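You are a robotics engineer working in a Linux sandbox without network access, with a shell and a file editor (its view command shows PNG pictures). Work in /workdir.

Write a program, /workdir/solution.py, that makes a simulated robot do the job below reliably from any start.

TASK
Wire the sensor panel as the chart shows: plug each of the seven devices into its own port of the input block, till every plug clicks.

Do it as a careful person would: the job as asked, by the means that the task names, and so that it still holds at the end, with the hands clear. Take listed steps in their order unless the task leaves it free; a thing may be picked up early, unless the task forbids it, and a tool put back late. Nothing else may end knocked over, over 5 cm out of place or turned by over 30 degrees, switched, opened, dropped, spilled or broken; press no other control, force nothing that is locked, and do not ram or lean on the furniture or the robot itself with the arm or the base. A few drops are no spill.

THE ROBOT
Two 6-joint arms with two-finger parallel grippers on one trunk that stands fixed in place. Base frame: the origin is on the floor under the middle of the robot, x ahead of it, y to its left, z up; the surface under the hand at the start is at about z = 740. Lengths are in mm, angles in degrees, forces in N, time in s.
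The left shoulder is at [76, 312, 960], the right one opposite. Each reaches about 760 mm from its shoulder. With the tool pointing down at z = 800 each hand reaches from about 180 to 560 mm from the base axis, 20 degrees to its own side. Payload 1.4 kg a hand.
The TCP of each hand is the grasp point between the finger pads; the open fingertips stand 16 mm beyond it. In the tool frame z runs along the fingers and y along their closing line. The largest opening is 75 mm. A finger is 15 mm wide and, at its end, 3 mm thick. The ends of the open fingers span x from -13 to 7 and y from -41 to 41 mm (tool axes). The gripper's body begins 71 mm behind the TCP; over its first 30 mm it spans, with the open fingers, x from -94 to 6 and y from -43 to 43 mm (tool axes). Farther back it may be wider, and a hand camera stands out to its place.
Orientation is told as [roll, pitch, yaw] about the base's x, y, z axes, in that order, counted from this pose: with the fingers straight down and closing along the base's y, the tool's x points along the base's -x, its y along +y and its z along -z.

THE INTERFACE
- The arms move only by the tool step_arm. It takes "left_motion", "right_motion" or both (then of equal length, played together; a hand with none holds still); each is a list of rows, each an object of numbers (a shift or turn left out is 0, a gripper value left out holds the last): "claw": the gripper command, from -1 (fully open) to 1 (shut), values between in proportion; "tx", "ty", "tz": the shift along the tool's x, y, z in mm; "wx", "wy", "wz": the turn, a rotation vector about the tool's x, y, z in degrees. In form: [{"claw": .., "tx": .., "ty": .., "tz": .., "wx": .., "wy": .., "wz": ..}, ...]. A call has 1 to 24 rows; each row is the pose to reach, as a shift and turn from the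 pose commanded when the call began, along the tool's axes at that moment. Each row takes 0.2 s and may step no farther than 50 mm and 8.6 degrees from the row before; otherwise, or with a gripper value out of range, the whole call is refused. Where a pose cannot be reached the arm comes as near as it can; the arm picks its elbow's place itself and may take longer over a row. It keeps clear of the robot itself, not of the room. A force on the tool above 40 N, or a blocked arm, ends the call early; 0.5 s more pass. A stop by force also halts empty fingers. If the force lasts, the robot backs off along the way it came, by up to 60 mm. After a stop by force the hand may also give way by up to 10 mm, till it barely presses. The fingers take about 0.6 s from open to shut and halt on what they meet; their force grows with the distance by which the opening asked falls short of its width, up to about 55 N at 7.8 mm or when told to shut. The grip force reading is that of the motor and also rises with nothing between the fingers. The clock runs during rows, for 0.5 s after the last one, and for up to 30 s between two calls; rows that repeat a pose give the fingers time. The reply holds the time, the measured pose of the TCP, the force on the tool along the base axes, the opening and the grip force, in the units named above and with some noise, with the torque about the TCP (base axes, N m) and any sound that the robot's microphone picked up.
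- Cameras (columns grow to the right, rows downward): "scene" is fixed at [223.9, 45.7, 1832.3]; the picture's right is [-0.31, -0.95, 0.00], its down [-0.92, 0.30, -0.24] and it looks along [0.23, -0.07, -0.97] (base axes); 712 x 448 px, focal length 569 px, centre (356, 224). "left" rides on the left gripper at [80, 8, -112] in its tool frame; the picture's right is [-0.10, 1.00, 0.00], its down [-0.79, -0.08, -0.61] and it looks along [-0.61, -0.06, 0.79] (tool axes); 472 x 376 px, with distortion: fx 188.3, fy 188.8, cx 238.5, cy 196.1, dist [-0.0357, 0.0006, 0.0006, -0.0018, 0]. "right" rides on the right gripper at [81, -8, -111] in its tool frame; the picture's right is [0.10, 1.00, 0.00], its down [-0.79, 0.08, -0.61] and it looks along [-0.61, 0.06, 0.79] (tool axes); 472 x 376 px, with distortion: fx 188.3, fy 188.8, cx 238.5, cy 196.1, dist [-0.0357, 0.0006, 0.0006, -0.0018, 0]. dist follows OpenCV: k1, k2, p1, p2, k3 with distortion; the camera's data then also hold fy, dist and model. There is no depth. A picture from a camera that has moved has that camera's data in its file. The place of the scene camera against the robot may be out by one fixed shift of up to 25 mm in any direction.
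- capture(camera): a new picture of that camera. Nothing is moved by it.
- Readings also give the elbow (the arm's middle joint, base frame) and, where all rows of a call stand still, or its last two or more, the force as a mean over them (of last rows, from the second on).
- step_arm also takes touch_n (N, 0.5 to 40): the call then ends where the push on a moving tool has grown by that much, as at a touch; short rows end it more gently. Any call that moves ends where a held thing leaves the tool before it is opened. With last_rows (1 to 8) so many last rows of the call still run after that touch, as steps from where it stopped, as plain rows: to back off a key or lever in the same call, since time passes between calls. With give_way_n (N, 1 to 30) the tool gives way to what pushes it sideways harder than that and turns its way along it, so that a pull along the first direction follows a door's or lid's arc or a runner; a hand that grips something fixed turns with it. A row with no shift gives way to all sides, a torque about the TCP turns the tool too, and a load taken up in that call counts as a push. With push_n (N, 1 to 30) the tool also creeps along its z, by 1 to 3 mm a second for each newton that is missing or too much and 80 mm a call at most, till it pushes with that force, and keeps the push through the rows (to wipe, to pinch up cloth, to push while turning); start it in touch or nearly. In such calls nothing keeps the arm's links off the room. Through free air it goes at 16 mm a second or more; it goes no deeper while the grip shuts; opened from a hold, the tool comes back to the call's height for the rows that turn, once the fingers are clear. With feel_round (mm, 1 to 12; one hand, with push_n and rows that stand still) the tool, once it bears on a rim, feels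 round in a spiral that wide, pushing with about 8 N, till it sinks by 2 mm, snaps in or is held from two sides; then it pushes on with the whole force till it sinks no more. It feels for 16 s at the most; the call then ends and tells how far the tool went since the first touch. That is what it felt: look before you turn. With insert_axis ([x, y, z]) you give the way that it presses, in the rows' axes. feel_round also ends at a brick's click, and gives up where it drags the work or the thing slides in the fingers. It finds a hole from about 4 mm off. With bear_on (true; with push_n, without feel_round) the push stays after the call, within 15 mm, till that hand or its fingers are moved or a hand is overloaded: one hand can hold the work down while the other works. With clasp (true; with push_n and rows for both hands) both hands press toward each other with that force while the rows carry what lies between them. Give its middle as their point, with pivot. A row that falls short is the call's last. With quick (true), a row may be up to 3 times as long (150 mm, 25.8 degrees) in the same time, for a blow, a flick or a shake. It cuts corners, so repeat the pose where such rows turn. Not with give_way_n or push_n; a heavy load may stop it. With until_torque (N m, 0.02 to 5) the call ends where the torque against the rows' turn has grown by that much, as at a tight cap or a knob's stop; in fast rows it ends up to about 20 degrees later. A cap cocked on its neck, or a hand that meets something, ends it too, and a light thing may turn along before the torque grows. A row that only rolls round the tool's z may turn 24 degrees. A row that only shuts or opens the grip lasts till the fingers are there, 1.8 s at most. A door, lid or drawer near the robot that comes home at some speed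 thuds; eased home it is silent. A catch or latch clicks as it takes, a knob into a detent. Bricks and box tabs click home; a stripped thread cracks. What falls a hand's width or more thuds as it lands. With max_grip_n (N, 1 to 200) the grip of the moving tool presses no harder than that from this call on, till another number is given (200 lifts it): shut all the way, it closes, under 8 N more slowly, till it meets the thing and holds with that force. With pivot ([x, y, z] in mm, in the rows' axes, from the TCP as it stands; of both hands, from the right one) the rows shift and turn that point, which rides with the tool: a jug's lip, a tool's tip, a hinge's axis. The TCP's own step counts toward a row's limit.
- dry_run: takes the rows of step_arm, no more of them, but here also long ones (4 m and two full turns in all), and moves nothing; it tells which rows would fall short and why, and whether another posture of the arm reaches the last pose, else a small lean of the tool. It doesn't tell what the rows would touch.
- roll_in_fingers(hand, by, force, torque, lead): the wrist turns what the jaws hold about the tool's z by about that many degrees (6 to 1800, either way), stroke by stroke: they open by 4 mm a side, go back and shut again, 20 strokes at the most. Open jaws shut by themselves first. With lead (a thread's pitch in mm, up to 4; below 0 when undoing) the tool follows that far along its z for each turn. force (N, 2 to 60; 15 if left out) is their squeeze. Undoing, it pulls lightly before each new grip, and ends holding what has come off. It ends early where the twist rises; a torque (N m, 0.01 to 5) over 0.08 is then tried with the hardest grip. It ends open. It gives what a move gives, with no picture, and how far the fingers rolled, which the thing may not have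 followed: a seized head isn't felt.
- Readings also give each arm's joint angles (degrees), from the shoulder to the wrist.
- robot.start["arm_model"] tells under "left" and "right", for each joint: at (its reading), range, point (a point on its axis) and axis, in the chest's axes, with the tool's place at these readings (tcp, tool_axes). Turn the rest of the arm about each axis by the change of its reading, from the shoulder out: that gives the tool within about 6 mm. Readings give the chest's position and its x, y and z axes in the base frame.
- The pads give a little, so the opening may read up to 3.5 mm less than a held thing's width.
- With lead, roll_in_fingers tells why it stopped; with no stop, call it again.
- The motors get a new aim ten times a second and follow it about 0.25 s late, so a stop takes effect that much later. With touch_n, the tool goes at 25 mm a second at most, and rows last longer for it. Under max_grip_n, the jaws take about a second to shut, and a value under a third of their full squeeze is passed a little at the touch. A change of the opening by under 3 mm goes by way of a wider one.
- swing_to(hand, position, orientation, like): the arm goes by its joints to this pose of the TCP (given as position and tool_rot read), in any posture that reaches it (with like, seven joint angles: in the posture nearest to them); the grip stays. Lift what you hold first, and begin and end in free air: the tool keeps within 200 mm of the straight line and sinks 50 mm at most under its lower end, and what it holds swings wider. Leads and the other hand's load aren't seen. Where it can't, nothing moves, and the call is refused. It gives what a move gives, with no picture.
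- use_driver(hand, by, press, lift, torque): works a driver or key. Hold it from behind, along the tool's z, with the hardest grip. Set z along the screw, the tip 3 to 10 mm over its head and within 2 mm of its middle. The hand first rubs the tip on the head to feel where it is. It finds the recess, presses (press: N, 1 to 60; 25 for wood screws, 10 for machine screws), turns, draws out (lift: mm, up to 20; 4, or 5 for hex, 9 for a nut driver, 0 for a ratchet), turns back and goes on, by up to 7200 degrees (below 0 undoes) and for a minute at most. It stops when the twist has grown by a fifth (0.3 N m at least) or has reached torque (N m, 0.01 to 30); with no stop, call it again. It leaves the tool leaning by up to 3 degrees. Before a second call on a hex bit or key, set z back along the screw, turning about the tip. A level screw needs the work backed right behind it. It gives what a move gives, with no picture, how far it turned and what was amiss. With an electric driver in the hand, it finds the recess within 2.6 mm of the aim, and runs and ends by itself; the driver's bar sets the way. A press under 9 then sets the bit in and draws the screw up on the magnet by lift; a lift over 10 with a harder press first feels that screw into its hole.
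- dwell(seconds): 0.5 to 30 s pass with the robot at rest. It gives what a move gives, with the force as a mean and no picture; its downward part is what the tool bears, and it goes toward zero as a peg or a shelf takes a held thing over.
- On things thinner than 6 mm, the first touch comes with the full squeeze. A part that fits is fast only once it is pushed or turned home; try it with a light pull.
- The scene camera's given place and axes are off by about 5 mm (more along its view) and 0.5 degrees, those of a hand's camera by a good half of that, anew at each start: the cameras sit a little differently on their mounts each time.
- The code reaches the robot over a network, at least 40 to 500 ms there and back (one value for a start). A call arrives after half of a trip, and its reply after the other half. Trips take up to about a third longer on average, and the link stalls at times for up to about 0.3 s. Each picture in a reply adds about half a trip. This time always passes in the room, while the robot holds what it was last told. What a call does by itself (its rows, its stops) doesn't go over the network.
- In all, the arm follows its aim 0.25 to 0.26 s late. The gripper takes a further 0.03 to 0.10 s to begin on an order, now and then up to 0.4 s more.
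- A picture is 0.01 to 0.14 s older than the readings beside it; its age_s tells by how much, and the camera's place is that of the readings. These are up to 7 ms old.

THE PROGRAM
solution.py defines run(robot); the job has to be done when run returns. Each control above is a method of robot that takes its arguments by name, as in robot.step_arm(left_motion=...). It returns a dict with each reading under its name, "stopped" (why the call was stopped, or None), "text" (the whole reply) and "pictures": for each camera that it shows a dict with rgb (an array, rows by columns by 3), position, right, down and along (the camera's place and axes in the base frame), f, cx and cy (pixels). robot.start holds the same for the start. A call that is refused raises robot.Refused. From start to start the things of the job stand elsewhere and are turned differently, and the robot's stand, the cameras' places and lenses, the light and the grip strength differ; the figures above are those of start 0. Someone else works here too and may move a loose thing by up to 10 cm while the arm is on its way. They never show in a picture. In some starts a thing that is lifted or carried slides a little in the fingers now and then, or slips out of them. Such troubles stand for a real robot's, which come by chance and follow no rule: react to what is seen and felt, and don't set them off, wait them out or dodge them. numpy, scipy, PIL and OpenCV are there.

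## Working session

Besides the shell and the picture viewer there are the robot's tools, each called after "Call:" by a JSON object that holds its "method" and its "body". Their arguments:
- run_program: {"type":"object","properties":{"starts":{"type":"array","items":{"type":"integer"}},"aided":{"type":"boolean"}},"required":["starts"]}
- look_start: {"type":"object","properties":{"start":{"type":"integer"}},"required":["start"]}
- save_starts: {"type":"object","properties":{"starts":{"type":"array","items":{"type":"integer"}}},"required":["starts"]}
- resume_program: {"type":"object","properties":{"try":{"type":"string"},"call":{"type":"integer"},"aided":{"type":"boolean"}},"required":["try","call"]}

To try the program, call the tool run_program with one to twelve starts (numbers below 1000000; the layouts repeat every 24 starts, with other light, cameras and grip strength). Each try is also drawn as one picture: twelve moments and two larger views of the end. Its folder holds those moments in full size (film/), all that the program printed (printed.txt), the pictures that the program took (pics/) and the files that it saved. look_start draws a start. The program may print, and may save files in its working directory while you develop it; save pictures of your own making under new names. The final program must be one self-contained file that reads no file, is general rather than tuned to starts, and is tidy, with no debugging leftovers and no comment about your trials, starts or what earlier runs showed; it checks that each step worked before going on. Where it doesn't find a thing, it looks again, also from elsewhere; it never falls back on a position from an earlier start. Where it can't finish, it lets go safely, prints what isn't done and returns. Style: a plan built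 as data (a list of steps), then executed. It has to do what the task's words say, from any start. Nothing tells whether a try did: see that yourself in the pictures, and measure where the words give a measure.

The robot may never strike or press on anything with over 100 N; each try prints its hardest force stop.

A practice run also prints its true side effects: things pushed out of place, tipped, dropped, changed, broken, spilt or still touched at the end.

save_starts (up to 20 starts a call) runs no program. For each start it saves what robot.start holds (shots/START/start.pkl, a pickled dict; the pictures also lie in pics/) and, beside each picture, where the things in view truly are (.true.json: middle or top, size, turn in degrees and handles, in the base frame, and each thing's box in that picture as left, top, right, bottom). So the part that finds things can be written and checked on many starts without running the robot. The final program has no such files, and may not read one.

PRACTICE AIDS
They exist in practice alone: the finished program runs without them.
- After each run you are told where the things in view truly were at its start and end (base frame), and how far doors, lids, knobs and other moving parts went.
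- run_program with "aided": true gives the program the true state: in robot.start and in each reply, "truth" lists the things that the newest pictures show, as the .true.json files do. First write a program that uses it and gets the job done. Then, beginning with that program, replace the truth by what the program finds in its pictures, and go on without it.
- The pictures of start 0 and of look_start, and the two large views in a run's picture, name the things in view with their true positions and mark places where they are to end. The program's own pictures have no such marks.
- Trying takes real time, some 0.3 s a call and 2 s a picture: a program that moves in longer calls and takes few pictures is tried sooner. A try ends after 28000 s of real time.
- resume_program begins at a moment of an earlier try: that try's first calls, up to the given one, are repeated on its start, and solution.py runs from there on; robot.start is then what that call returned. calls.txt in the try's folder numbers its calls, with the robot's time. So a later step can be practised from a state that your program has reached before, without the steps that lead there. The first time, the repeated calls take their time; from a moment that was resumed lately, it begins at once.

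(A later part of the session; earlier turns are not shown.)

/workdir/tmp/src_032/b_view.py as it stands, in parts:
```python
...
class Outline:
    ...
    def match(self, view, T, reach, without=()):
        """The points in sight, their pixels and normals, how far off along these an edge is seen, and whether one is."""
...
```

```bash
cd /workdir && cat src/e_plugs.py src/f_chain.py; cat dev/devtools.py
```

```text
# ---------------------------------------------------------------- plugs and cables

PLUG_LENGTH, BODY_FROM, BODY_TO, BODY_RADIUS, REST_HEIGHT = 54.0, 22.0, 40.0, 7.6, 8.0
CABLE_RADIUS, CABLE_LENGTH, CABLE_STEP = 2.3, 295.0, 7.0


def plug_radius(back):
    """Radius of a plug so far behind its tip: nose, nut, coloured body, taper, cable."""
    return np.interp(back, [0, 10.9, 11, BODY_FROM - 0.1, BODY_FROM, BODY_TO, PLUG_LENGTH], [5, 5, 9, 9, BODY_RADIUS, BODY_RADIUS, CABLE_RADIUS + 0.5])


def plug_probes():
    """Places on and beside a plug (back from the tip, sideways), and whether they should have its colour."""
    probes = []
    for back in np.arange(25, 53, 3.0):
        radius = plug_radius(back)
        probes += [(back, side * (radius - 1.5), 1) for side in (-1, 1)] + [(back, side * (radius + 1.5), -1) for side in (-1, 1)]
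    for side in (-4.5, -1.5, 1.5, 4.5):
        probes += [(BODY_FROM + step, side, 1) for step in (1.5, 3.5)] + [(BODY_FROM - step, side, -1) for step in (1.5, 3.5)]
    probes += [(back, 0, 1) for back in (30, 38, 46, 55)] + [(back, side * 12, -1) for back in (28, 42) for side in (-1, 1)]
    return np.array(probes).T


PROBE_BACK, PROBE_SIDE, PROBE_SIGN = plug_probes()
PROBE_RISE = np.sqrt(np.maximum(plug_radius(np.maximum(PROBE_BACK, BODY_FROM)) ** 2 - PROBE_SIDE ** 2, 0)) * (PROBE_BACK < BODY_FROM + 4)


@dataclass(eq=False)
class Plug:
    colour: str
    tip: np.ndarray
    axis: np.ndarray        # the way the nose points
    score: float = 0.0
    cable: np.ndarray = None        # points along its cable

    def at(self, back):
        return self.tip - np.multiply.outer(back, self.axis)


def tint(view, colour, widened=False):
    """Per pixel: 0.5 where it has this colour, -0.5 where it has not; and whether the pixel can tell."""
    if (colour, widened) not in view.tints:
        r, g, b = np.moveaxis(view.rgb, 2, 0)
        if colour == 'yellow':
            level = ramp(view.channel['yellow'], 0.05, 0.5)
        elif colour == 'green':
            level = ramp((g - np.maximum(r, 0.8 * b)) / (r + g + b + 40), 0.02, 0.18)
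        else:
            bright = (view.rgb.max(2) + 1.5 * np.maximum(b - r, 0)) / view.table_level
            around = cv2.morphologyEx(cv2.blur(bright, (3, 3)), cv2.MORPH_CLOSE, np.ones((27, 27)))       # allows for shadows
            level = 1 - ramp(bright / np.clip(around, 0.55, 1.5), 0.33, 0.65)
        alike = [device_box(name) for name in DEVICES if colour in (DEVICES[name][2], 'black')]
        alike += [PANEL.boxes[1]] * (colour == 'black')
        known = ~view.blind & ~(view.cover([grid(*zip(low, high + [0, 0, 4])) for low, high in alike], 2) & (level > 0.2))
        known[[0, -1]] = known[:, [0, -1]] = False
        level = cv2.dilate(level * known, np.ones((3, 3))) if widened else level
        view.tints[colour, widened] = np.dstack([(level - 0.5) * known, known]).astype(np.float32)
    return view.tints[colour, widened]


def probe_plugs(view, colour, tips, axes):
    """How well each probe of each supposed plug agrees with the picture, and whether it is in sight."""
    toward = view.T[:3, 3] - (tips - 30 * axes)
    side = unit(np.cross(axes, toward))
    points = (tips[:, None] - PROBE_BACK[:, None] * axes[:, None] + PROBE_SIDE[:, None] * side[:, None]
              + PROBE_RISE[:, None] * np.cross(side, axes)[:, None])
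    seen = sample(tint(view, colour), view.project(points))
    clear = ~PANEL.hides(view.T[:3, 3], tips - 30 * axes)[:, None]
    return 2 * seen[..., 0] * PROBE_SIGN * clear, seen[..., 1] * clear


def plug_evidence(views, colour, tips, axes):
    """Agreement (up to 1) of the probes on each plug and of those beside it; what few pictures show counts for less."""
    groups = np.stack([PROBE_SIGN > 0, PROBE_SIGN < 0], 1).astype(np.float32)
    agreement, count = 0.0, 0.3 * groups.sum(0)
    for view in views:
        agrees, known = probe_plugs(view, colour, tips, axes)
        agreement, count = agreement + agrees @ groups, count + known @ groups
    return agreement / count


def plug_score(views, plug):
    evidence = plug_evidence(views, plug.colour, plug.tip[None], plug.axis[None])
    return float(min(evidence.mean(), evidence.min() + 0.25))


def climb(score, start, spread, rounds=9, count=160):
    """Cross-entropy search for the highest score near `start`."""
    random = np.random.default_rng(0)
    mean, covariance = np.array(start, float), np.diag(np.square(spread))
    for _ in range(rounds):
        trials = random.multivariate_normal(mean, covariance, count)
        best = trials[np.argsort(score(trials))[-count // 8:]]
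        covariance = 0.25 * covariance + 0.75 * (best - mean).T @ (best - mean) / len(best)
        mean = best.mean(0)
    return mean


def fit_plug(views, plug, shift=3.0, turn=8.0):
    """The plug's pose refined against the pictures. It can't lie in the table, and mostly lies on it."""
    def unpack(trials):
        axes = heading(trials[:, 3], trials[:, 4])
        return trials[:, :3] + 30 * axes, axes

    def score(trials):
        tips, axes = unpack(trials)
        lowest = np.min([tips[:, 2] - back * axes[:, 2] - radius for back, radius in ((2, 4), (12, 8), (36, 7.6))], 0)
        return plug_evidence(views, plug.colour, tips, axes).mean(1) - 0.006 * np.minimum(np.abs(lowest), 4 - np.minimum(lowest, 0))

    start = [*plug.at(30), bearing_of(plug.axis), rise_of(plug.axis)]
    tips, axes = unpack(climb(score, start, [shift] * 3 + [turn] * 2)[None])
    fitted = Plug(plug.colour, tips[0], axes[0])
    fitted.score = plug_score(views, fitted)
    if abs(fitted.axis[2] - 0.07) < 0.1 and fitted.at(30)[2] < REST_HEIGHT + 2:
        fitted.axis = unit(fitted.axis * [1, 1, 0])
        fitted.tip = np.array([*fitted.tip[:2], REST_HEIGHT])
    return fitted


def slide_plug(view, plug, directions, spread, turn=0.0):
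    """The plug shifted along these directions only, and turned about the vertical, to where one picture shows it."""
    spread = np.r_[spread, max(turn, 1e-3)]

    def unpack(trials):
        axes = heading(bearing_of(plug.axis) + trials[:, -1], rise_of(plug.axis))
        return plug.at(30) + trials[:, :-1] @ directions + 30 * axes, axes

    def score(trials):
        return plug_evidence([view], plug.colour, *unpack(trials)).mean(1) - ((trials / spread) ** 2).sum(1) / 150

    best = climb(score, np.zeros(len(spread)), spread, rounds=6, count=120)[None]
    tips, axes = unpack(best)
    return Plug(plug.colour, tips[0], axes[0], score(best)[0])


def is_credible(views, plug):
    """A loose plug is seen from two places, rests on something, and a cable leaves it. Cables aloft may cross and look like one."""
    spine = plug.at(np.arange(2, PLUG_LENGTH, 5))
    room = np.minimum(PANEL.distance(spine), spine[:, 2]) - plug_radius(np.arange(2, PLUG_LENGTH, 5))
    aloft = PANEL.distance(plug.at(30)[None])[0] < 12 or plug.at(30)[2] > 22
    return (plug.score > (0.48 if aloft else 0.3) and -4 < room.min() < 14 and sum(plug_score([view], plug) > 0.25 for view in views) >= 2
            and cable_evidence(views, plug.colour, plug.at(np.array([56.0, 60, 64]))).mean() > 0.1)


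def is_missing(views, plug):
    """Whether the plug's colour is lacking where it should be. Dark plugs show poorly against the panel."""
    return plug_evidence(views, plug.colour, plug.tip[None], plug.axis[None])[0, 0] < {'yellow': -0.1, 'green': -0.68, 'black': -0.6}[plug.colour]


def find_plugs(views, colour, area, seated):
    """The plugs of one colour over these points (x, y) of the table, other than the seated ones."""
    seeds = np.vstack([np.c_[area, np.full(len(area), z)] for z in np.arange(REST_HEIGHT, 50, 5.5)])
    cross = np.array([[0, 0, 0], [4.5, 0, 0], [-4.5, 0, 0], [0, 4.5, 0], [0, -4.5, 0]])
    for offsets, needed in ((cross[:1], 0.1), (cross, 0.15)):
        seen = sum(sample(tint(view, colour), view.project(seeds[:, None] + offsets)).mean(1) for view in views)
        level = seen[:, 0] / (seen[:, 1] + 0.5)
        seeds, level = seeds[level > needed], level[level > needed]
    seeds = seeds[np.argsort(-level)]
    seeds = seeds[PANEL.distance(seeds) > 5]
    axes = heading(*grid(np.arange(0, 360, 15), [0, -22]).T)
    guesses = []
    while len(seeds) and len(guesses) < 150:
        scores = plug_evidence(views, colour, seeds[0] + 32 * axes, axes).mean(1)
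        guesses.append(Plug(colour, seeds[0] + 32 * axes[scores.argmax()], axes[scores.argmax()], scores.max()))
        seeds = seeds[np.linalg.norm(seeds - seeds[0], axis=1) > 6]
    plugs = []

    def is_new(plug):
        return all(np.linalg.norm(other.at(np.arange(20, 54, 4)) - plug.at(32), axis=1).min() > least
                   for others, least in ((plugs, 11), (seated, 15)) for other in others)

    for guess in sorted(guesses, key=lambda plug: -plug.score)[:40]:
        if guess.score > 0.2 and is_new(guess):
            plug = fit_plug(views, guess)
            if is_new(plug) and is_credible(views, plug):
                plugs.append(plug)
    return plugs


def cable_evidence(views, colour, points):
    """Above zero where the pictures agree that a cable of this colour may be."""
    total, count = 0.0, 0.0
    for view in views:
        level, known = sample(tint(view, colour, widened=True), view.project(points)).T
        known = known * ~PANEL.hides(view.T[:3, 3], points)
        total, count = total + known * np.clip(4 * level + 0.6, -1.4, 1.0), count + known
    return total / np.maximum(count, 3)


def trace_cable(views, plug, others):
    """Follows a plug's cable through the pictures. Gives (evidence, path) for each of the other plugs it may end at."""
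    step, width = CABLE_STEP, 120
    bends = np.vstack([[0, 0], 0.2 * heading(np.arange(0, 360, 60))[:, :2], 0.45 * heading(np.arange(0, 360, 30))[:, :2]])
    paths, ways, scores = plug.at(PLUG_LENGTH) + grid(*[[-1.5, 0, 1.5]] * 3)[:, None], np.tile(-plug.axis, (27, 1)), np.zeros(27)
    endings = {}
    for count in range(1, int((CABLE_LENGTH + 30) / step)):
        across = unit(np.cross(ways, [0.01, 0.02, 1]))
        turned = unit(ways[:, None] + bends[:, :1] * across[:, None] + bends[:, 1:] * np.cross(ways, across)[:, None]).reshape(-1, 3)
        parent = np.repeat(np.arange(len(ways)), len(bends))
        points = paths[parent, -1] + step * turned
        points[:, 2] = np.maximum(points[:, 2], CABLE_RADIUS)
        turned = unit(points - paths[parent, -1])
        total = scores[parent] + cable_evidence(views, plug.colour, points) - 2.5 * ((turned - ways[parent]) ** 2).sum(1)
        order = np.argsort(-total)
        cells = np.round(points[order] / 3.5) @ [1e6, 1e3, 1]
        keep = order[np.sort(np.unique(cells, return_index=True)[1])[:width]]
        paths, ways, scores = np.concatenate([paths[parent[keep]], points[keep, None]], 1), turned[keep], total[keep]
        if count * step > CABLE_LENGTH - 35:
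            for number, other in enumerate(others):
                arrived = (np.linalg.norm(paths[:, -1] - other.at(PLUG_LENGTH), axis=1) < 7) & (ways @ other.axis > 0.6)
                if other is not plug and arrived.any() and scores[arrived][0] / count > endings.get(number, (-9,))[0]:
                    endings[number] = (scores[arrived][0] / count, paths[arrived][0])
    return endings, (scores[0] / count, paths[0])


# ---------------------------------------------------------------- the arms

class Chain:
    """An arm's kinematics in the base frame."""

    JOINTS = [0, 1, 3, 4, 5, 6]

    def __init__(self, start, side):
        model, chest = start['arm_model'][side], np.array(start['chest position'])
        self.at = np.array(model['at'])[self.JOINTS]
        self.low, self.high = np.array(model['range'])[self.JOINTS].T
        self.point = np.array(model['point'])[self.JOINTS] + chest
        self.axis = unit(model['axis'])[self.JOINTS]
        self.tool = pose(squared_up(model['tool_axes']), model['tcp'] + chest)

    def forward(self, q):
        """The tool's pose, and a point and the direction of each joint's axis."""
        R, p = np.eye(3), np.zeros(3)
        points, axes = [], []
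        for axis, point, angle in zip(self.axis, self.point, np.radians(q - self.at)):
            points.append(R @ point + p)
            axes.append(R @ axis)
            turn = cv2.Rodrigues(axis * angle)[0]
            p, R = p + R @ (point - turn @ point), R @ turn
        return pose(R, p) @ self.tool, np.array(points), np.array(axes)

    def solve(self, T, q, margin):
        """Joint angles for T, at least `margin` degrees within their ranges, and by how much they miss it."""
        low, high = self.low + margin, self.high - margin
        low[2] += 5 * margin        # a stretched elbow positions poorly
        q = np.clip(q, low, high)
        for _ in range(25):
            (F, points, axes), before = self.forward(q), q
            error = np.r_[T[:3, 3] - F[:3, 3], 200 * cv2.Rodrigues(T[:3, :3] @ F[:3, :3].T)[0].ravel()]
            if np.linalg.norm(error) < 0.1:
                break
            J = np.vstack([np.cross(axes, F[:3, 3] - points).T, 200 * axes.T])
            step = np.degrees(np.linalg.solve(J.T @ J + 30 * np.eye(6), J.T @ error))
            q = np.clip(q + step / max(1, np.abs(step).max() / 25), low, high)
            if np.abs(q - before).max() < 0.002:
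                break
        return q, np.linalg.norm(error)


import pickle as _pickle, time as _time, traceback as _traceback
np.set_printoptions(precision=1, suppress=True, linewidth=250, legacy='1.25')
_DEV = {'calls': 0, 't': 0, 'trace': None}


def note(*a):
    if _DEV['trace'] is None:
        _DEV['trace'] = open('trace.txt', 'w')
    text = ' '.join(np.array2string(x, precision=2 if np.abs(x).max() <= 1 else 1) if isinstance(x, np.ndarray) else str(x) for x in a).replace('array', '')
    print(f"#{_DEV['calls']} t{_DEV['t']:.0f} c{_time.process_time():.0f}", text, file=_DEV['trace'], flush=True)


def _dump(item):
    with open('views.pkl', 'ab') as f:
        _pickle.dump(item, f)


def keep(arm, view):
    view.call = _DEV['calls']
    _dump(('view', dict(call=view.call, side=arm.side, rgb=view.rgb.astype(np.uint8), T=view.T, focus=view.focus, centre=view.centre, dist=view.distortion,
                        state={k: v for k, v in vars(arm).items() if k not in ('robot', 'chain', 'sightings')}, gap=arm.gap, mount=arm.mount, locked=view.locked, level=view.table_level, base=arm.base, told=view.told, q=arm.q)))


def keep_scene(job, arm):
    b = job.bench
    _dump(('scene', dict(call=_DEV['calls'], side=arm.side, views=[v.call for v in job.views], plugs=[(p.colour, p.tip, p.axis, p.score) for p in b.loose[arm.sign]],
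                         cables=[p.cable for p in b.loose[arm.sign]], plugged=list(b.plugged), arches=dict(b.arches), top=b.top, bare=b.seen_bare,
                         arm={k: v for k, v in vars(arm).items() if k not in ('robot', 'chain')}, chain=vars(arm.chain))))


CALL_LIMIT = 1000


class _Enough(Exception):
    pass


class _Spy:
    def __init__(self, robot):
        self._robot, self.start, self.Refused = robot, robot.start, robot.Refused

    def __getattr__(self, name):
        def call(**kw):
            if _DEV['calls'] > CALL_LIMIT:
                raise _Enough()
            r = getattr(self._robot, name)(**kw)
            _DEV['calls'] += 1
            _DEV['last'] = r
            _DEV['t'] = r.get('t', _DEV['t'])
            if name == 'capture' and 'heard' in r['text']:
                note('  call capture', [l for l in r['text'].split('\n') if 'heard' in l])
            if name != 'capture':
                side = 'left' if 'left_motion' in kw or kw.get('hand') == 'left' else 'right'
                extra = [l for l in r['text'].split('\n') if not l.startswith(('left_', 'right_', 'chest', 't:', 'left joints', 'right joints', 'stops so far'))]
                options = {k: v for k, v in kw.items() if 'motion' not in k and k not in ('insert_axis', 'like', 'position', 'orientation')}
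                if extra or options:
                    note('  call', name, side, 'F', r[side + '_ft_force'], 'gap', r[side + '_finger_gap'], options or '', [e[:150] for e in extra])
            return r
        return call


_run = run


def run(robot):
    try:
        _run(_Spy(robot))
    except _Enough:
        note('CALL LIMIT')
        print('call limit')
    except Exception:
        note(_traceback.format_exc())
        raise


def restore(robot, run, call):
    """Job state as it was at about this call of an earlier run."""
    import glob
    f, scenes, views = open(glob.glob(f'/workdir/runs/{run}/views.pkl')[0], 'rb'), [], []
    while True:
        try:
            kind, d = _pickle.load(f)
        except Exception:
            break
        if d['call'] <= call and kind != 'move':
            (scenes if kind == 'scene' else views).append(d)
    job = Job.__new__(Job)
    job.arms, job.bench, job.views, job.held = {}, Bench(), [], None
    for sc in scenes:
        arm = Arm.__new__(Arm)
        vars(arm).update(sc['arm'])
        arm.chain = Chain.__new__(Chain)
        vars(arm.chain).update(sc['chain'])
        for v in views:
            if v['side'] == arm.side and 'state' in v:
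                vars(arm).update(v['state'])
        arm.robot, arm.aim, arm.aim_is_sure, arm.heard = robot, None, False, set()
        arm.take(robot.start)
        job.arms[arm.side] = arm
        b = job.bench
        b.plugged, b.arches, b.seen_bare = list(sc['plugged']), dict(sc['arches']), sc['bare']
        b.loose[arm.sign] = [Plug(*p, c) for p, c in zip(sc['plugs'], sc['cables'])]
    job.bench.note_table([])
    job.bench.arrange()
    _DEV['calls'] = call
    return job


def true_plug(arm, near):
    """The true plug nearest to this point of the panel frame."""
    near = placed(inv(arm.base), near)
    plugs = [t for t in _DEV['last'].get('truth', []) if t['name'].endswith('plug')]
    if not plugs:
        return None
    t = min(plugs, key=lambda t: np.linalg.norm(near - t['centre']))
    return t['centre'], 'tilt', t['tilt'], 'yaw', t['yaw'], t['foot_top_z']


cv2.setNumThreads(1)


def truth(name, arm, held, picture=False):
    if 'truth' not in arm.robot.start:
        return
    if picture:
        keep_quiet = arm.robot.capture(camera=arm.side)
    mine = moved(held, arm.tool())
    near = placed(inv(arm.base), mine.at(26.5))
    plugs = [t for t in _DEV['last'].get('truth', []) if t['name'].endswith('plug')]
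    if plugs:
        t = min(plugs, key=lambda t: np.linalg.norm(near - t['centre']))
        note('TRUTH', repr((name, arm.side, mine.at(26.5).round(1).tolist(), mine.axis.round(3).tolist(), arm.tool()[:3, 1].round(3).tolist(), t['centre'], t['tilt'], t['yaw'], t['foot_top_z'])))


def watch(name, job, arm):
    if 'truth' not in arm.robot.start or job.bench.plugged and job.bench.plugged[-1] in DEVICES:
        return
    r = arm.robot.capture(camera='scene')
    now = [(*placed(arm.base, t['centre']).round().astype(int).tolist(), int(t['yaw']), int(t['tilt'])) for t in r['truth'] if t['name'].endswith('plug')]
    old = _DEV.get('plugs', [])
    note('WATCH', name, [p for p in now if not old or min(np.linalg.norm(np.subtract(p[:3], o[:3])) for o in old) > 6])
    _DEV['plugs'] = now
```

```bash
cd /workdir && cat dev/sum.py | head -60; cat dev/f.sh; ls runs | tail -15; python3 dev/sum.py 032 bad | cut -c1-260
```

```text
# sum.py RUNPREFIX [bad] : one line per attempt
import sys,re,glob
def nums(s): return [float(x) for x in re.findall(r'-?\d+\.?\d*(?:e-?\d+)?',s)]
bad='bad' in sys.argv
for d in sorted(glob.glob(f'/workdir/runs/{sys.argv[1]}*')):
    print('==',d.split('/')[-1],open(d+'/printed.txt').read().strip().replace('\n','; ')[-200:]); line=''; step=''; last=None; hs=0; first=True; tally=[0,0]
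    def flush(end):
        global line,last
        out=f'{step} {line}{end}'; plain=end=='OK' and line.count('(')==1 and 'p' not in line and 'STOP' not in line
        tally[end!='OK']+=1
        if (line or out!=last) and not (bad and plain): print(out.replace('-0 ','0 ').replace('-0,','0,').replace('-0)','0)').replace('/-0/','/0/').replace('the grip is not fit for a socket','unfit'))
        last=out; line=''
    for l in open(d+'/trace.txt'):
        m=re.match(r'#(\d+) t\d+ c\d+ +(.*)',l)
        if not m: continue
        c,t=m.groups()
        if t.startswith('=== STEP'):
            if line: flush('OK')
            step=re.findall(r"'([^']*)'",t); step=step[0] if step else ''
        elif t.startswith('SETBACK'): flush(f'!!#{c} '+t[8+len(step)+1:])
        elif t.startswith('chosen'): line+=f'#{c} g'+re.sub(r'[\s.]+',' ',t[6:]).replace('[ ','[').replace(' ]',']').strip()+' '; first=True
        elif t.startswith('at grip'): line+=f'z{nums(t)[-1]:.0f}'
        elif t.startswith('held back'): n=nums(t); line+=f'b{n[0]:.0f}d{n[1]:.0f}s{n[2]:.0f} '; hs=0
        elif t.startswith('hold gap'):
            n=nums(t); hs+=1
            if hs<2 or abs(n[1])>3: line+=f'h{n[0]:.0f}/{n[1]:.0f} '
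        elif t.startswith('before'):
            y=nums(t[t.index('yaw'):]); line+=(f'y{y[0]:.0f}#{c}' if first else ''); first=False
        elif t.startswith('lowered'): n=nums(t); line+=f'({n[0]:.0f},{n[1]:.0f},{n[2]-n[3]:.0f})'
        elif t.startswith('stood'): line+=f'u{nums(t)[0]:.0f}'
        elif t.startswith('pressed'): line+='C' if t.endswith('True') else 'p'
        elif t.startswith('pulled'): line+='^'
        elif 'leant' in t or 'stopped in' in t: line+=f'<STOP#{c}>'
        elif 'Traceback' in t: line+=' CRASH'
    if line: flush('OK')
    print('   ok/setbacks',tally,'calls',c)
# f.sh RUN_startN from to [extra pattern]
grep -E "heard|DOUBT|PULL OUT|SETBACK|STEP \[|chosen|survey|ties|place |hang for|stopped${4:+|$4}" /workdir/runs/$1/trace.txt | awk -F'#' -v a=$2 -v b=$3 '{split($2,x," "); if (x[1]>=a && x[1]<=b) print}' | sed -E "s/ t[0-9]+ c[0-9]+ +/ /; s/call step_arm//; s/'//g; s/, /,/g; s/\.,/,/g; s/ +/ /g" | cut -c1-${W:-230}
031_start33
031_start34
031_start35
032_start36
032_start37
032_start38
032_start39
032_start40
032_start41
032_start42
032_start43
032_start44
032_start45
032_start46
032_start47
== 032_start36 
NET #69 g[72 8 10 24] z10!!#77 a finger stands on something
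NET #91 g[120 0 0 20 34] !!#95 the plug is not where it was
NET #109 g[100 15 0 24 34] z0b34d-2s0 h14/1 !!#118 unfit
SUPPLY #172 g[120 0 0 32 34] z-1b31d0s4 h14/1 !!#183 unfit
24 V #234 g[100 0 20 24 34] z6b36d-1s1 h14/4 !!#243 unfit
BIN B #297 g[63 0 0 32] z2b34d2s2 h14/1 !!#310 the plug has moved in the fingers
BIN A #474 g[61 0 0 32] z3b32d2s-1 h14/3 y-70#492(-1,0,-7)pppu44ppppppp^^!!#515 the plug does not go in
BIN C #604 g[85 0 20 20 34] z1b34d3s-1 h14/4 !!#613 unfit
BIN C #627 g[100 0 0 32 34] z0b34d1s1 h14/1 !!#636 unfit
5 #691 g[67 -8 -10 24] !!#693 the plug is not where it was
5 #707 g[100 0 0 32 34] z0b38d2s0 h14/1 !!#718 unfit
5 #735 g[59 0 0 32] z23!!#743 a finger stands on something
NEST #795 g[59 0 10 32] z-0b34d2s2 h14/-1 y80#811(5,-3,0)^(2,1,-3)COK
   ok/setbacks [14, 12] calls 892
== 032_start37 
SUPPLY #107 g[59 -8 0 32] z2b34d-1s5 h14/0 y20#126(11,0,0)^(8,-1,-3)^(7,-2,-6)^(9,0,-2)^^!!#160 the plug does not go in
SUPPLY #175 g[67 8 -10 32] z8!!#182 a finger stands on something
BIN B #272 g[59 -8 0 32] z9!!#278 a finger stands on something
1 #327 g[67 8 -10 32] z1b32d-0s0 h14/2 y-20#342(-2,1,-5)u59u51pppu54u46pppp<STOP#367>p<STOP#368>pp^^^!!#375 the plug does not go in
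1 #392 g[63 0 0 32] z1b38d2s-2 h4/3 !!#402 the plug is not in the fingers
1 !!#416 no plug can be taken
1 #470 g[73 8 0 24] z10!!#477 a finger stands on something
1 #491 g[70 -8 10 32] z3b36d2s3 h14/6 y-20#506(-1,0,-5)u53p^^!!#519 the plug does not go in
1 !!#536 no plug can be taken
BIN B z51b34d-1s2 ^^h14/1 (5,-2,0)^(1,1,-3)COK
1 #595 g[100 -15 180 20 34] z1b34d1s0 h14/0 !!#604 unfit
2 #693 g[63 0 0 32] z2b33d5s3 h14/3 y20#710(-1,-1,-6)u61u56pppu50COK
NEST #883 g[59 0 0 32] z3b32d1s-4 h14/0 y75#902(3,-3,-1)^(3,-2,-1)^(-2,0,-3)COK
   ok/setbacks [16, 10] calls 990
== 032_start38 
SUPPLY #111 g[85 -15 -20 32 34] z-1b38d-2s2 h14/1 !!#121 unfit
SUPPLY #135 g[63 0 0 32] z1b33d2s0 h14/0 y20#150(6,2,1)^(-1,0,-5)COK
   ok/setbacks [14, 1] calls 597
== 032_start39 
NET #76 g[100 15 0 20 34] z-1b34d-1s-2 h14/-1 !!#85 unfit
NET #101 g[85 0 20 32 34] z10b34d2s0 h14/0 !!#110 unfit
BIN A #387 g[59 0 0 32] z1b33d2s1 h14/0 y-75#404(3,2,0)^(-1,0,-4)COK
BIN C #470 g[63 0 0 24] z9!!#477 a finger stands on something
BIN C #489 g[59 8 0 24] z6b36d-3s0 h14/0 y-20#505(1,0,-4)pCOK
5 #526 g[63 0 10 32] z1b32d2s1 h14/2 y-20#543(6,-4,0)^(-1,0,-6)COK
   ok/setbacks [14, 3] calls 653
== 032_start40 
BIN B #188 g[59 0 0 32] z2b36d2s2 h15/0 y-20#205(1,1,-6)pCOK
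2 #302 g[63 0 0 32] z0b36d2s0 h16/0 !!#314 the plug has moved in the fingers
2 #331 g[59 0 0 32] z0b33d2s1 h14/0 y20#346(4,0,-2)^(4,0,-2)^(4,0,-2)^(4,0,-2)^^!!#387 the plug does not go in
BIN C #512 g[59 0 0 32] z1b35d2s2 h14/1 y-20#530(-1,1,-6)pCOK
   ok/setbacks [14, 2] calls 675
== 032_start41 
24 V #150 g[72 0 10 32] z7!!#157 a finger stands on something
24 V #171 g[100 0 0 24 34] z6b36d-2s1 h14/4 !!#180 unfit
BIN C #454 g[59 0 0 32] <STOP#461>z2b31d2s-2 h14/0 y-20#474(-1,0,-7)COK
5 #493 g[67 8 0 32] z2b34d-1s-2 h15/1 !!#505 the plug has moved in the fingers
NEST #553 g[59 0 0 24] z2b40d2s0 h14/6 !!#562 unfit
NEST #576 g[63 -8 0 32] z2b34d-0s-1 h14/1 y75#593(4,-4,-2)^(0,0,-2)pppu41ppppppp^^!!#625 the plug does not go in
6 #677 g[72 0 0 32] z1b35d2s2 h15/0 !!#689 the plug has moved in the fingers
   ok/setbacks [14, 6] calls 759
== 032_start42 
NETWORK #33 g[59 0 0 32] z0b32d2s3 h14/0 y-35#52(7,1,-1)^(-1,0,-6)COK
24 V #152 g[63 8 -10 32] z1b35d-0s2 h15/0 !!#166 the plug has moved in the fingers
24 V #183 g[55 0 0 32] z0b32d8s0 h14/2 y20#199(3,0,-2)^(3,0,-2)COK
VACUUM #304 g[59 0 0 32] z0b33d2s0 h14/1 y25#321(0,0,-4)pCOK
2 #341 g[63 0 -10 32] z1b33d2s1 h14/1 y20#355(-2,-1,-5)pCOK
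BIN C #446 g[59 -8 0 32] z1b33d-1s3 h14/0 !!#458 the way to the socket is blocked
6 #579 g[60 0 0 32] z-0b35d7s0 h14/1 y50#593(-1,-1,-4)pCOK
   ok/setbacks [14, 2] calls 625
== 032_start43 
NET #75 g[59 0 10 24] z14!!#81 a finger stands on something
NET #95 g[100 -15 20 20 34] z4b36d2s0 h14/3 !!#104 unfit
NET #120 g[49 0 0 32] z15b37d-1s0 h14/0 y-20#136(-8,-1,-4)pp<STOP#147>pu47^!!#155 the plug does not go in
2 #404 g[63 -8 0 32] z2b36d1s1 h14/1 y20#420(8,0,-1)^(0,0,-6)u60u53COK
NEST #595 g[59 0 0 32] z3b36d2s-2 h14/-1 y75#613(7,-3,0)^(3,3,-4)^(5,5,-3)^(8,1,-4)^^!!#644 the plug does not go in
   ok/setbacks [14, 4] calls 754
== 032_start44 
24 V #152 g[85 15 -20 32 34] z0b34d-1s1 h14/0 !!#161 unfit
BIN B #215 g[63 8 0 32] <STOP#221>z0b36d-0s-2 h14/0 y-5#233(0,0,-4)u53COK
VACUUM #294 g[59 0 0 32] z2b35d2s2 h14/1 y20#312(0,0,-3)pCOK
2 #332 g[63 0 0 32] z4b33d0s3 h14/1 y20#348(8,-1,0)^(-1,0,-5)pCOK
BIN A #377 g[59 0 0 32] z0b37d2s2 h14/0 y-75#393(0,0,-3)pppu46ppppppp^^!!#416 the plug does not go in
3 #466 g[120 0 180 32 34] z-1b32d-0s0 h14/2 !!#475 unfit
3 #489 g[120 0 180 32 34] z-1b33d-0s1 h14/1 !!#498 unfit
3 #512 g[100 0 180 32 34] z-1b36d-2s1 h15/1 !!#522 unfit
3 #536 g[100 0 180 32 34] z-1b33d-2s-1 h14/1 !!#545 unfit
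3 #595 g[100 0 180 32 34] z-2b34d-2s0 h14/1 !!#605 unfit
3 #619 g[100 0 180 32 34] z-1b35d-2s0 h14/1 !!#629 unfit
3 #643 g[100 0 180 32 34] z-2b36d-2s-2 h14/1 !!#655 unfit
3 #669 g[100 0 180 32 34] z-2b32d-2s0 h14/2 !!#679 unfit
BIN A z50b34d-1s0 ^^^h14/1 y-80#713(0,0,-3)pppu47ppppppp^^!!#735 the plug does not go in
BIN C #825 g[63 0 0 32] !!#827 the plug is out of reach
5 #883 g[100 -15 180 20 34] z-0b34d1s-1 h14/-1 !!#893 unfit
   ok/setbacks [16, 13] calls 1039
== 032_start45 
NET #69 g[53 0 0 32] z10b32d5s-3 h14/0 y-20#85(7,0,-3)^(7,0,-1)^(7,0,-2)^(7,0,-1)^^!!#122 the plug does not go in
24 V #208 g[57 0 0 32] z12!!#214 a finger stands on something
1 #300 g[67 0 0 32] z4b30d7s3 h14/-2 y-5#316(1,1,-2)u63u57pppu53u50ppppppp^^!!#349 the plug does not go in
1 #366 g[63 0 0 32] z2b35d2s-1 h14/4 h14/4 !!#378 the plug has moved in the fingers
5 #617 g[72 8 0 32] z2b33d-0s0 h14/1 y-20#631(2,0,-1)^(1,0,-1)^(1,1,-2)u61u55COK
   ok/setbacks [14, 4] calls 772
== 032_start46 
SUPPLY #110 g[70 0 180 32 34] z-1b35d-2s-1 h17/1 !!#119 unfit
BIN B #208 g[67 0 0 24] z8!!#215 a finger stands on something
1 #265 g[55 0 0 32] z9b37d2s-2 h12/-4 !!#277 the plug has moved in the fingers
1 #294 g[72 -8 0 32] z2b31d-0s-2 h4/-1 !!#303 the plug is not in the fingers
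1 #317 g[63 8 0 32] !!#321 the plug is not where it was
1 #335 g[64 -8 10 24] z3b35d4s-2 h14/1 y-20#352(-6,37,-4)^^(0,19,-1)^(1,0,-4)u59pppu47COK
BIN B #409 g[66 -8 0 32] !!#411 the plug is out of reach
BIN A #531 g[59 0 0 24] z5b34d-0s-1 h14/-1 y-75#548(-8,0,-1)^(5,0,-3)^(-9,2,-4)^(5,0,-2)^^!!#586 the plug does not go in
3 #644 g[85 0 160 32 34] z3b35d-3s-1 h16/-2 !!#654 unfit
BIN C #707 g[100 15 0 20 34] z-1b34d-1s0 h14/0 !!#716 unfit
NEST #812 g[59 0 0 32] z1b37d2s1 h14/0 !!#827 the plug has moved in the fingers
6 #886 g[63 0 0 32] z-0b28d2s1 h16/0 y20#903(6,4,0)^(3,0,-2)u57pppu55u49pCOK
   ok/setbacks [15, 10] calls 961
== 032_start47 
NETWORK #33 g[59 8 10 32] z1b34d-0s3 h14/1 y-30#51(6,3,-1)^(-4,0,-6)COK
NET #83 g[70 0 0 24] z2b34d3s0 h14/0 <STOP#93>!!#93 the lead has slipped out of the fingers
SUPPLY #138 g[72 -8 -10 32] z-1b37d-0s0 h14/2 <STOP#151>!!#151 the lead has slipped out of the fingers
SUPPLY #160 g[85 15 20 24 34] z2b35d-2s-1 h14/1 !!#170 unfit
SUPPLY #183 g[59 0 0 32] z14!!#189 a finger stands on something
SUPPLY #198 g[63 8 0 32] z7!!#204 a finger stands on something
SUPPLY #213 g[68 0 0 32] !!#215 the plug is out of reach
SUPPLY #224 g[59 0 0 32] z6b34d-1s0 h2/-2 !!#233 the plug is not in the fingers
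SUPPLY #242 g[85 15 180 32 34] z0b33d2s1 h14/-1 !!#251 unfit
1 #381 g[67 0 0 32] z2b34d2s-4 h14/0 y-20#399(-3,0,-6)u59u52pCOK
NEST #652 g[59 0 0 24] <STOP#659>z2b37d2s-2 h14/1 y75#672(-1,-1,-2)COK
6 #688 g[72 0 0 32] z1b34d2s0 h16/1 !!#700 the plug has moved in the fingers
6 #714 g[49 0 0 32] z7b32d6s0 h14/0 y20#730(4,0,-1)^(4,0,-2)^(4,4,1)^(3,0,-2)^^!!#765 the plug does not go in
   ok/setbacks [14, 10] calls 824
```

```bash
cd /workdir && grep -E "^#(9[0-9]|14[7-9]|15[0-2]) " runs/032_start47/trace.txt | cut -c1-330 | grep -v "look " | head -40; grep -h -E "stopped in|leant|blocked" runs/032_*/trace.txt | cut -c1-260 | head -30; ls runs/032_start47
```

```text
#91 t204 c30   follow 1 miss [ 0.01  0.63 -0.31  0.39  0.02  0.04] way [ 0. -1. -1.  1. -0.  1.] sag [-0.01 -0.6   0.23 -0.24  0.12 -0.12] stick [1.  1.  1.1 1.4 1.  1.3] q [ 20.  64.  55.  76.  94. -23.] F [-2.8, 0.8, -3.1]
#92 t204 c30 hold gap 14.3 slide -0.1 score 0.32 tip [32.7  0.  20.2]
#92 t204 c32 yaws [(-25, -3, 0.8), (-20, -9, 3.2), (-30, -9, 6.7), (-35, -9, 10.8), (-100, -9, 12.6), (-15, -9, 12.7)]
#92 t204 c35 route cost 23.2 length 4.3
#93 t212 c35   call step_arm left F [-8.1, 2.3, -0.9] gap 0.0  ['stopped in row 11 (left hand): the held thing left the tool; the commanded pose is now the measured one']
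#93 t212 c35   follow 1 miss [ 14.3   6.2  27.6 -90.3  14.7  19.9] way [-1.  1. -1. -1. -1. -1.] sag [-0.   -0.25  0.07 -0.04  0.11 -0.09] stick [1.  0.9 1.1 1.4 1.  1.3] q [ 23.  38.  76.  54.  84. -13.] F [-8.1, 2.3, -0.9]
#93 t212 c35 SETBACK NET the lead has slipped out of the fingers
#95 t215 c35   call swing_to left F [0.1, -0.5, 0.4] gap 31.9 {'hand': 'left'} []
#96 t216 c35   follow 1 miss [-0.08 -0.15 -0.11 -0.18  0.03  0.13] way [-0. -1. -1.  1. -0. -0.] sag [-0.   -0.25  0.07 -0.04  0.11 -0.09] stick [1.  0.9 1.1 1.4 1.  1.3] q [ 23.  38.  67.  66.  84. -14.] F [-0.4, -0.1, -4.2]
#97 t219 c35   follow 1 miss [ 0.15  0.47 -0.66  0.25  0.08  0.33] way [-1. -1.  1. -1.  1.  1.] sag [-0.04 -0.29  0.01 -0.12  0.12 -0.02] stick [1.  0.9 1.1 1.4 1.  1.3] q [ 19.  -2. 120.  35.  91.   9.] F [5.4, -3.0, 2.1]
#99 t224 c35   follow 1 miss [-0.03 -0.08 -0.12  0.17 -0.23  0.01] way [-1. -1.  1. -1. -1.  1.] sag [ 0.03 -0.06 -0.29  0.01  0.14  0.13] stick [1.  0.9 1.1 1.4 1.  1.3] q [  1.  16. 105.  64.  68.  71.] F [8.3, 0.9, -0.3]
#147 t345 c64 at grip, tool off [-0.4 -2.3 -0.7] tips -0.7
#147 t345 c64 held back 37.2 deep -0.1 side 0.5 lean 72 score 0.54
#149 t349 c64   follow 1 miss [-0.  -1.1  2.1 -0.7 -0.  -0. ] way [-0. -1. -1.  1. -0.  0.] sag [ 0.2 -1.   1.5 -0.7 -0.  -0.2] stick [0.9 0.8 1.2 1.1 0.9 1.1] q [-17.  73.  40.  67.  71.  79.] F [-1.7, 0.6, -5.0]
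#150 t349 c64 hold gap 14.3 slide 1.5 score 0.57 tip [36.7 -0.  23.2]
#150 t349 c64 hang for [ -59. -253.    8.] 6.1 radius 250.0 give 0 [-33. -39. 135.  20.  51. -14.]
#151 t353 c64   call step_arm right F [-4.1, 1.7, -2.2] gap 0.0  ['stopped in row 11 (right hand): the held thing left the tool; the commanded pose is now the measured one']
#151 t353 c64   follow 1 miss [-24.1 -68.5  50.3 -30.7 -47.5 -57.7] way [-1. -1.  1.  0. -1. -1.] sag [ 0.2 -1.3  1.5 -1.  -0.  -0.2] stick [0.9 0.9 1.1 1.  0.9 1.1] q [-9. 30. 85. 51. 98. 44.] F [-4.1, 1.7, -2.2]
#151 t353 c64 SETBACK SUPPLY the lead has slipped out of the fingers
#367 t816 c135   call step_arm left F [-1.4, 1.1, 0.6] gap 14.4  ['stopped in row 10 (left hand): the arm was blocked; the commanded pose is now the measured one']
#368 t821 c136   call step_arm left F [-0.7, 0.1, 0.6] gap 14.4  ['stopped in row 19 (left hand): the arm was blocked; the commanded pose is now the measured one']
#461 t949 c181   call step_arm left F [-0.8, 1.4, 1.4] gap 31.8  ['stopped in row 4 (left hand): the force on the tool passed its limit at 40 N (the readings are from after the stop); the commanded pose is now the mea']
#458 t1151 c183 SETBACK BIN C the way to the socket is blocked
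#147 t304 c62   call step_arm left F [-0.4, 1.1, 1.9] gap 14.1  ['stopped in row 10 (left hand): the arm was blocked; the commanded pose is now the measured one']
#221 t481 c98   call step_arm left F [-1.5, 1.7, 2.2] gap 32.2  ['stopped in row 5 (left hand): the force on the tool passed its limit at 40 N (the readings are from after the stop); the commanded pose is now the mea']
#93 t212 c35   call step_arm left F [-8.1, 2.3, -0.9] gap 0.0  ['stopped in row 11 (left hand): the held thing left the tool; the commanded pose is now the measured one']
#151 t353 c64   call step_arm right F [-4.1, 1.7, -2.2] gap 0.0  ['stopped in row 11 (right hand): the held thing left the tool; the commanded pose is now the measured one']
#659 t1619 c295   call step_arm right F [-1.3, -0.6, 1.4] gap 24.2  ['stopped in row 3 (right hand): the force on the tool passed its limit at 40 N (the readings are from after the stop); the commanded pose is now the me']
calls.txt
film
film.png
pics
printed.txt
solution.py
trace.txt
views.pkl
```

```bash
cd /workdir && for x in "41 45[6-9]|46[0-5]" "44 21[6-9]|22[0-5]" "47 65[4-9]|66[0-3]"; do set -- $x; echo == $1; grep -E "^#($2) " runs/032_start$1/trace.txt | sed -E 's/ way .* q \[/ q [/' | cut -c1-200 | grep -v "look "; done; cat runs/032_start41/calls.txt | sed -n 455,465p | cut -c1-200
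```

```text
== 41
#456 t944 c181   follow 1 miss [-0.18 -0.26 -0.   -0.02  0.51  0.36] q [-11.  22. 139.  15.  58.  97.] F [3.8, 3.2, -3.1]
#457 t944 c181 refit [ 0.16 -0.19  0.  ] 1 0 0.84 0.73
#458 t946 c181   follow 1 miss [ 0.2   0.26 -0.18  0.12  0.08  0.1 ] q [-11.  28. 141.   7.  59.  98.] F [0.7, -0.1, 4.3]
#459 t946 c181 refit [-0.52 -0.37  0.  ] 0 0 0.73 0.73
#459 t946 c181 settle [-2.7  1.2  4.3]
#460 t947 c181   follow 1 miss [ 0.23  0.18  0.18 -0.3  -0.24  0.24] q [-12.  29. 141.   6.  59.  98.] F [-1.7, -1.2, 3.4]
#460 t947 c181 settle [ 1.1 -1.1  1.1]
#461 t949 c181   call step_arm left F [-0.8, 1.4, 1.4] gap 31.8  ['stopped in row 4 (left hand): the force on the tool passed its limit at 40 N (the readings are from after the stop); the commanded po
#461 t949 c181   follow 0 miss [ 0.5  1.1  0.  -1.9  1.5 -0.1] q [-12.  32. 141.   4.  57.  98.] F [-0.8, 1.4, 1.4]
#462 t950 c181   call swing_to left F [-0.1, 1.1, 0.8] gap 31.8 {'hand': 'left'} []
#463 t951 c181   follow 0 miss [ 0.17  0.1   0.02 -0.62  0.95 -0.02] q [-11.  32. 141.   3.  58.  98.] F [1.6, 3.8, -0.9]
#464 t951 c181 at grip, tool off [-0.4 -2.9  2.1] tips 2.0
#464 t951 c181 held back 31.4 deep 1.6 side -2.3 lean 58 score 0.75
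== 44
#217 t477 c97   follow 1 miss [ 0.25  0.49 -0.65  0.16 -0.63 -0.27] q [ 19.   9. 155.  -0.  68. 114.] F [5.3, 0.6, -3.2]
#218 t477 c97 refit [-0.11 -0.31  0.  ] -1 0 0.86 0.71
#219 t479 c97   follow 1 miss [ 0.03  0.02  0.05 -0.54  0.24  0.2 ] q [ 20.  19. 155. -10.  68. 114.] F [0.8, 0.8, 3.9]
#220 t479 c98 refit [-0.03 -0.14  0.  ] 0 0 0.72 0.72
#220 t479 c98 settle [1.8 0.7 2.2]
#221 t481 c98   call step_arm left F [-1.5, 1.7, 2.2] gap 32.2  ['stopped in row 5 (left hand): the force on the tool passed its limit at 40 N (the readings are from after the stop); the commanded pos
#221 t481 c98   follow 0 miss [ 0.2  1.8  0.  -2.8  0.3  0.1] q [ 20.  23. 155. -14.  68. 114.] F [-1.5, 1.7, 2.2]
#222 t482 c98   call swing_to left F [0.0, 1.1, 0.6] gap 32.2 {'hand': 'left'} []
#223 t483 c98   follow 0 miss [ 0.1  0.1  0.  -1.   0.3  0.1] q [ 20.  23. 155. -14.  68. 114.] F [0.0, 3.1, 5.4]
#224 t483 c98 at grip, tool off [-2.4  2.4  0. ] tips 0.3
#224 t483 c98 held back 36.4 deep -0.2 side -2.3 lean 63 score 0.75
== 47
#654 t1612 c294   follow 1 miss [-0.13  0.06 -0.18  0.2  -0.55 -0.14] q [-13.  46.  95.  32.  62. 111.] F [-8.2, 2.1, 2.7]
#655 t1612 c295 refit [0.  1.4 0. ] -1 0 0.71 0.68
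#656 t1615 c295   follow 1 miss [ 0.04 -0.75  0.3   0.09  0.3   0.15] q [-13.  51.  96.  27.  62. 112.] F [2.3, -2.3, 2.4]
#657 t1615 c295 refit [ 0.53 -0.17  0.  ] 0 0 0.63 0.63
#657 t1615 c295 settle [ 2.8 -0.2 -1.6]
#658 t1617 c295   follow 1 miss [ 0.08 -0.31  0.18  0.07  0.24 -0.11] q [-13.  51.  96.  27.  62. 112.] F [-1.6, -0.6, -3.9]
#658 t1617 c295 settle [ 0.9  1.1 -0.9]
#659 t1619 c295   call step_arm right F [-1.3, -0.6, 1.4] gap 24.2  ['stopped in row 3 (right hand): the force on the tool passed its limit at 40 N (the readings are from after the stop); the commande
#659 t1619 c295   follow 0 miss [ 0.16  0.97  0.03 -0.58  0.14  0.18] q [-13.  52.  96.  25.  62. 111.] F [-1.3, -0.6, 1.4]
#660 t1620 c295   call swing_to right F [-1.5, 0.6, -0.2] gap 24.2 {'hand': 'right'} []
#661 t1621 c295   follow 0 miss [ 0.08  0.2   0.05  0.02  0.13 -0.26] q [-13.  52.  96.  25.  62. 112.] F [2.9, -3.5, 3.3]
#662 t1621 c295 at grip, tool off [-0.2 -3.3  2.1] tips 2.1
#662 t1621 c295 held back 37.1 deep 1.7 side -1.5 lean 59 score 0.65
455 943.3 s step_arm
456 944.1 s step_arm
457 944.2 s capture
458 946.0 s step_arm
459 946.1 s capture
460 947.3 s step_arm
461 948.9 s step_arm
462 949.7 s swing_to
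463 950.9 s step_arm
464 951.0 s capture
465 952.5 s step_arm
```

```bash
cd /workdir && cat > tmp/w1.py <<'EOF'
import sys,re,glob,numpy as np
for d in sorted(glob.glob(f'/workdir/runs/{sys.argv[1]}*')):
    pend=None; step=''
    for l in open(d+'/trace.txt'):
        m=re.match(r'#(\d+) t\d+ c\d+ +(.*)',l)
        if not m: continue
        c,t=m.groups()
        if t.startswith('=== STEP ['): step=t[9:]
        if t.startswith('place '):
            n=[float(x) for x in re.findall(r'-?\d+\.?\d*',t)]; pend=(c,step,n)
        elif t.startswith('survey') and pend:
            pl=re.findall(r"\((\d+), '(\w)', ([\d.]+), (-?\d+), (-?\d+), (-?\d+), (-?\d+), (-?\d+)\)",t)
            if pl:
                P=np.array([[float(x) for x in p[2:]] for p in pl]); n=pend[2]
                dd=np.linalg.norm(P[:,1:3]-n[:2],axis=1); i=dd.argmin()
                print(d[-2:],pend[0],pend[1],'plan',n[:2],n[3],'cost',n[4],'off',P[i,1:3]-n[:2],'z',P[i,3],'turn',round((P[i,4]-n[3]+180)%360-180),'score',P[i,0])
            else: print(d[-2:],pend,'none')
            pend=None
EOF
python3 tmp/w1.py 032
```

```text
36 118 ['NET'] plan [-30.0, 277.0] 153.0 cost 20.5 off [ 1. -2.] z 8.0 turn -2 score 0.59
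36 183 ['SUPPLY'] plan [-67.0, -295.0] 130.0 cost 9.3 off [-23.  18.] z 8.0 turn 40 score 0.66
36 243 ['24 V'] plan [-71.0, -239.0] -171.0 cost 8.1 off [-1.  7.] z 8.0 turn -1 score 0.76
36 310 ['BIN B'] plan [-3.0, 328.0] -130.0 cost 8.4 off [9. 3.] z 9.0 turn -11 score 0.68
36 515 ['BIN A'] plan [-35.0, 263.0] -160.0 cost 7.5 off [ -7. -15.] z 8.0 turn 7 score 0.65
36 613 ['BIN C'] plan [-3.0, 295.0] -130.0 cost 5.3 off [ 3. -2.] z 9.0 turn -4 score 0.62
36 636 ['BIN C'] plan [-67.0, 295.0] -130.0 cost 6.2 off [-2.  1.] z 8.0 turn 1 score 0.71
36 718 ['5'] plan [-104.0, 306.0] 129.0 cost 4.0 off [-11. -73.] z 8.0 turn -54 score 0.76
37 160 ['SUPPLY'] plan [-2.0, -361.0] 100.0 cost 14.5 off [-19.  14.] z 8.0 turn -28 score 0.74
37 375 ['1'] plan [-110.0, 287.0] 147.0 cost 5.2 off [ 10. -35.] z 14.0 turn 31 score 0.51
37 519 ['1'] plan [-93.0, 295.0] 141.0 cost 5.0 off [-15. -55.] z 8.0 turn 43 score 0.59
37 604 ['1'] plan [-19.0, 309.0] 117.0 cost 16.2 off [-13.  -2.] z 18.0 turn -44 score 0.75
38 121 ['SUPPLY'] plan [-67.0, -262.0] 130.0 cost 10.3 off [-3. 11.] z 8.0 turn 34 score 0.74
39 85 ['NET'] plan [-71.0, 239.0] 171.0 cost 43.4 off [ 6. -7.] z 18.0 turn -21 score 0.71
39 110 ['NET'] plan [-91.0, 206.0] -177.0 cost 45.0 off [ 1. -4.] z 8.0 turn -13 score 0.72
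40 314 ['2'] plan [-141.0, -266.0] -159.0 cost 4.8 off [59. 55.] z 8.0 turn -67 score 0.82
40 387 ['2'] plan [-56.0, -306.0] -129.0 cost 4.0 off [18. 40.] z 8.0 turn -45 score 0.77
41 180 ['24 V'] plan [-91.0, -206.0] 177.0 cost 24.8 off [1. 9.] z 8.0 turn 4 score 0.69
41 505 ['5'] plan [-104.0, 306.0] 129.0 cost 4.0 off [ 25. -15.] z 15.0 turn 15 score 0.82
41 562 ['NEST'] plan [-35.0, -263.0] 160.0 cost 5.1 off [ 0. -5.] z 8.0 turn -7 score 0.8
41 625 ['NEST'] plan [-131.0, -262.0] 130.0 cost 8.0 off [5. 1.] z 8.0 turn -38 score 0.84
41 689 ['6'] plan [-27.0, -302.0] -135.0 cost 4.0 off [ 2. 38.] z 8.0 turn 29 score 0.82
42 166 ['24 V'] plan [-30.0, -277.0] -153.0 cost 6.6 off [41. 17.] z 14.0 turn -19 score 0.65
42 458 ['BIN C'] plan [-131.0, 361.0] -130.0 cost 5.2 off [  3. -10.] z 16.0 turn -12 score 0.69
43 104 ['NET'] plan [-71.0, 239.0] 171.0 cost 35.1 off [-8.  2.] z 19.0 turn -30 score 0.73
43 155 ['NET'] plan [-71.0, 239.0] 171.0 cost 39.0 off [7. 5.] z 12.0 turn -13 score 0.7
43 644 ['NEST'] plan [-2.0, -295.0] 100.0 cost 7.3 off [ 8. -4.] z 8.0 turn 11 score 0.74
44 161 ['24 V'] plan [21.0, -302.0] -135.0 cost 14.6 off [ 3. 17.] z 8.0 turn 1 score 0.73
44 416 ['BIN A'] plan [-34.0, 295.0] -100.0 cost 7.6 off [-4.  4.] z 8.0 turn 19 score 0.76
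44 735 ['BIN A'] plan [-35.0, 263.0] -160.0 cost 8.9 off [10.  3.] z 8.0 turn 9 score 0.76
44 893 ['5'] plan [-11.0, 298.0] 99.0 cost 7.0 off [ -9. -29.] z 11.0 turn -39 score 0.76
45 122 ['NET'] plan [-14.0, 287.0] 147.0 cost 21.4 off [ 2. -2.] z 26.0 turn 12 score 0.62
45 349 ['1'] plan [-141.0, 266.0] 159.0 cost 4.8 off [ 18. -30.] z 8.0 turn 50 score 0.75
45 378 ['1'] plan [-75.0, 302.0] 135.0 cost 10.4 off [ 20. -30.] z 9.0 turn 34 score 0.6
46 119 ['SUPPLY'] plan [30.0, -361.0] 100.0 cost 13.2 off [-16.  67.] z 12.0 turn 29 score 0.43
46 277 ['1'] plan [-56.0, 306.0] 129.0 cost 4.0 off [ -9. -52.] z 10.0 turn 21 score 0.56
46 586 ['BIN A'] plan [-131.0, 229.0] -130.0 cost 8.5 off [-1. -5.] z 8.0 turn -24 score 0.79
46 654 ['3'] plan [29.0, 309.0] 117.0 cost 8.9 off [7. 2.] z 19.0 turn -7 score 0.72
46 716 ['BIN C'] plan [-67.0, 295.0] -130.0 cost 6.5 off [ 9. 14.] z 8.0 turn -173 score 0.42
46 827 ['NEST'] plan [-35.0, -263.0] 160.0 cost 7.2 off [3. 1.] z 8.0 turn 4 score 0.74
47 170 ['SUPPLY'] plan [-98.0, -295.0] 100.0 cost 9.2 off [ 33. -24.] z 8.0 turn -168 score 0.71
47 251 ['SUPPLY'] plan [-2.0, -361.0] 100.0 cost 5.8 off [-2.  4.] z 8.0 turn 4 score 0.51
47 700 ['6'] plan [-8.0, -306.0] -129.0 cost 4.0 off [-12.   8.] z 18.0 turn 46 score 0.76
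47 765 ['6'] plan [-78.0, -277.0] -153.0 cost 4.6 off [1. 9.] z 15.0 turn 34 score 0.8
```

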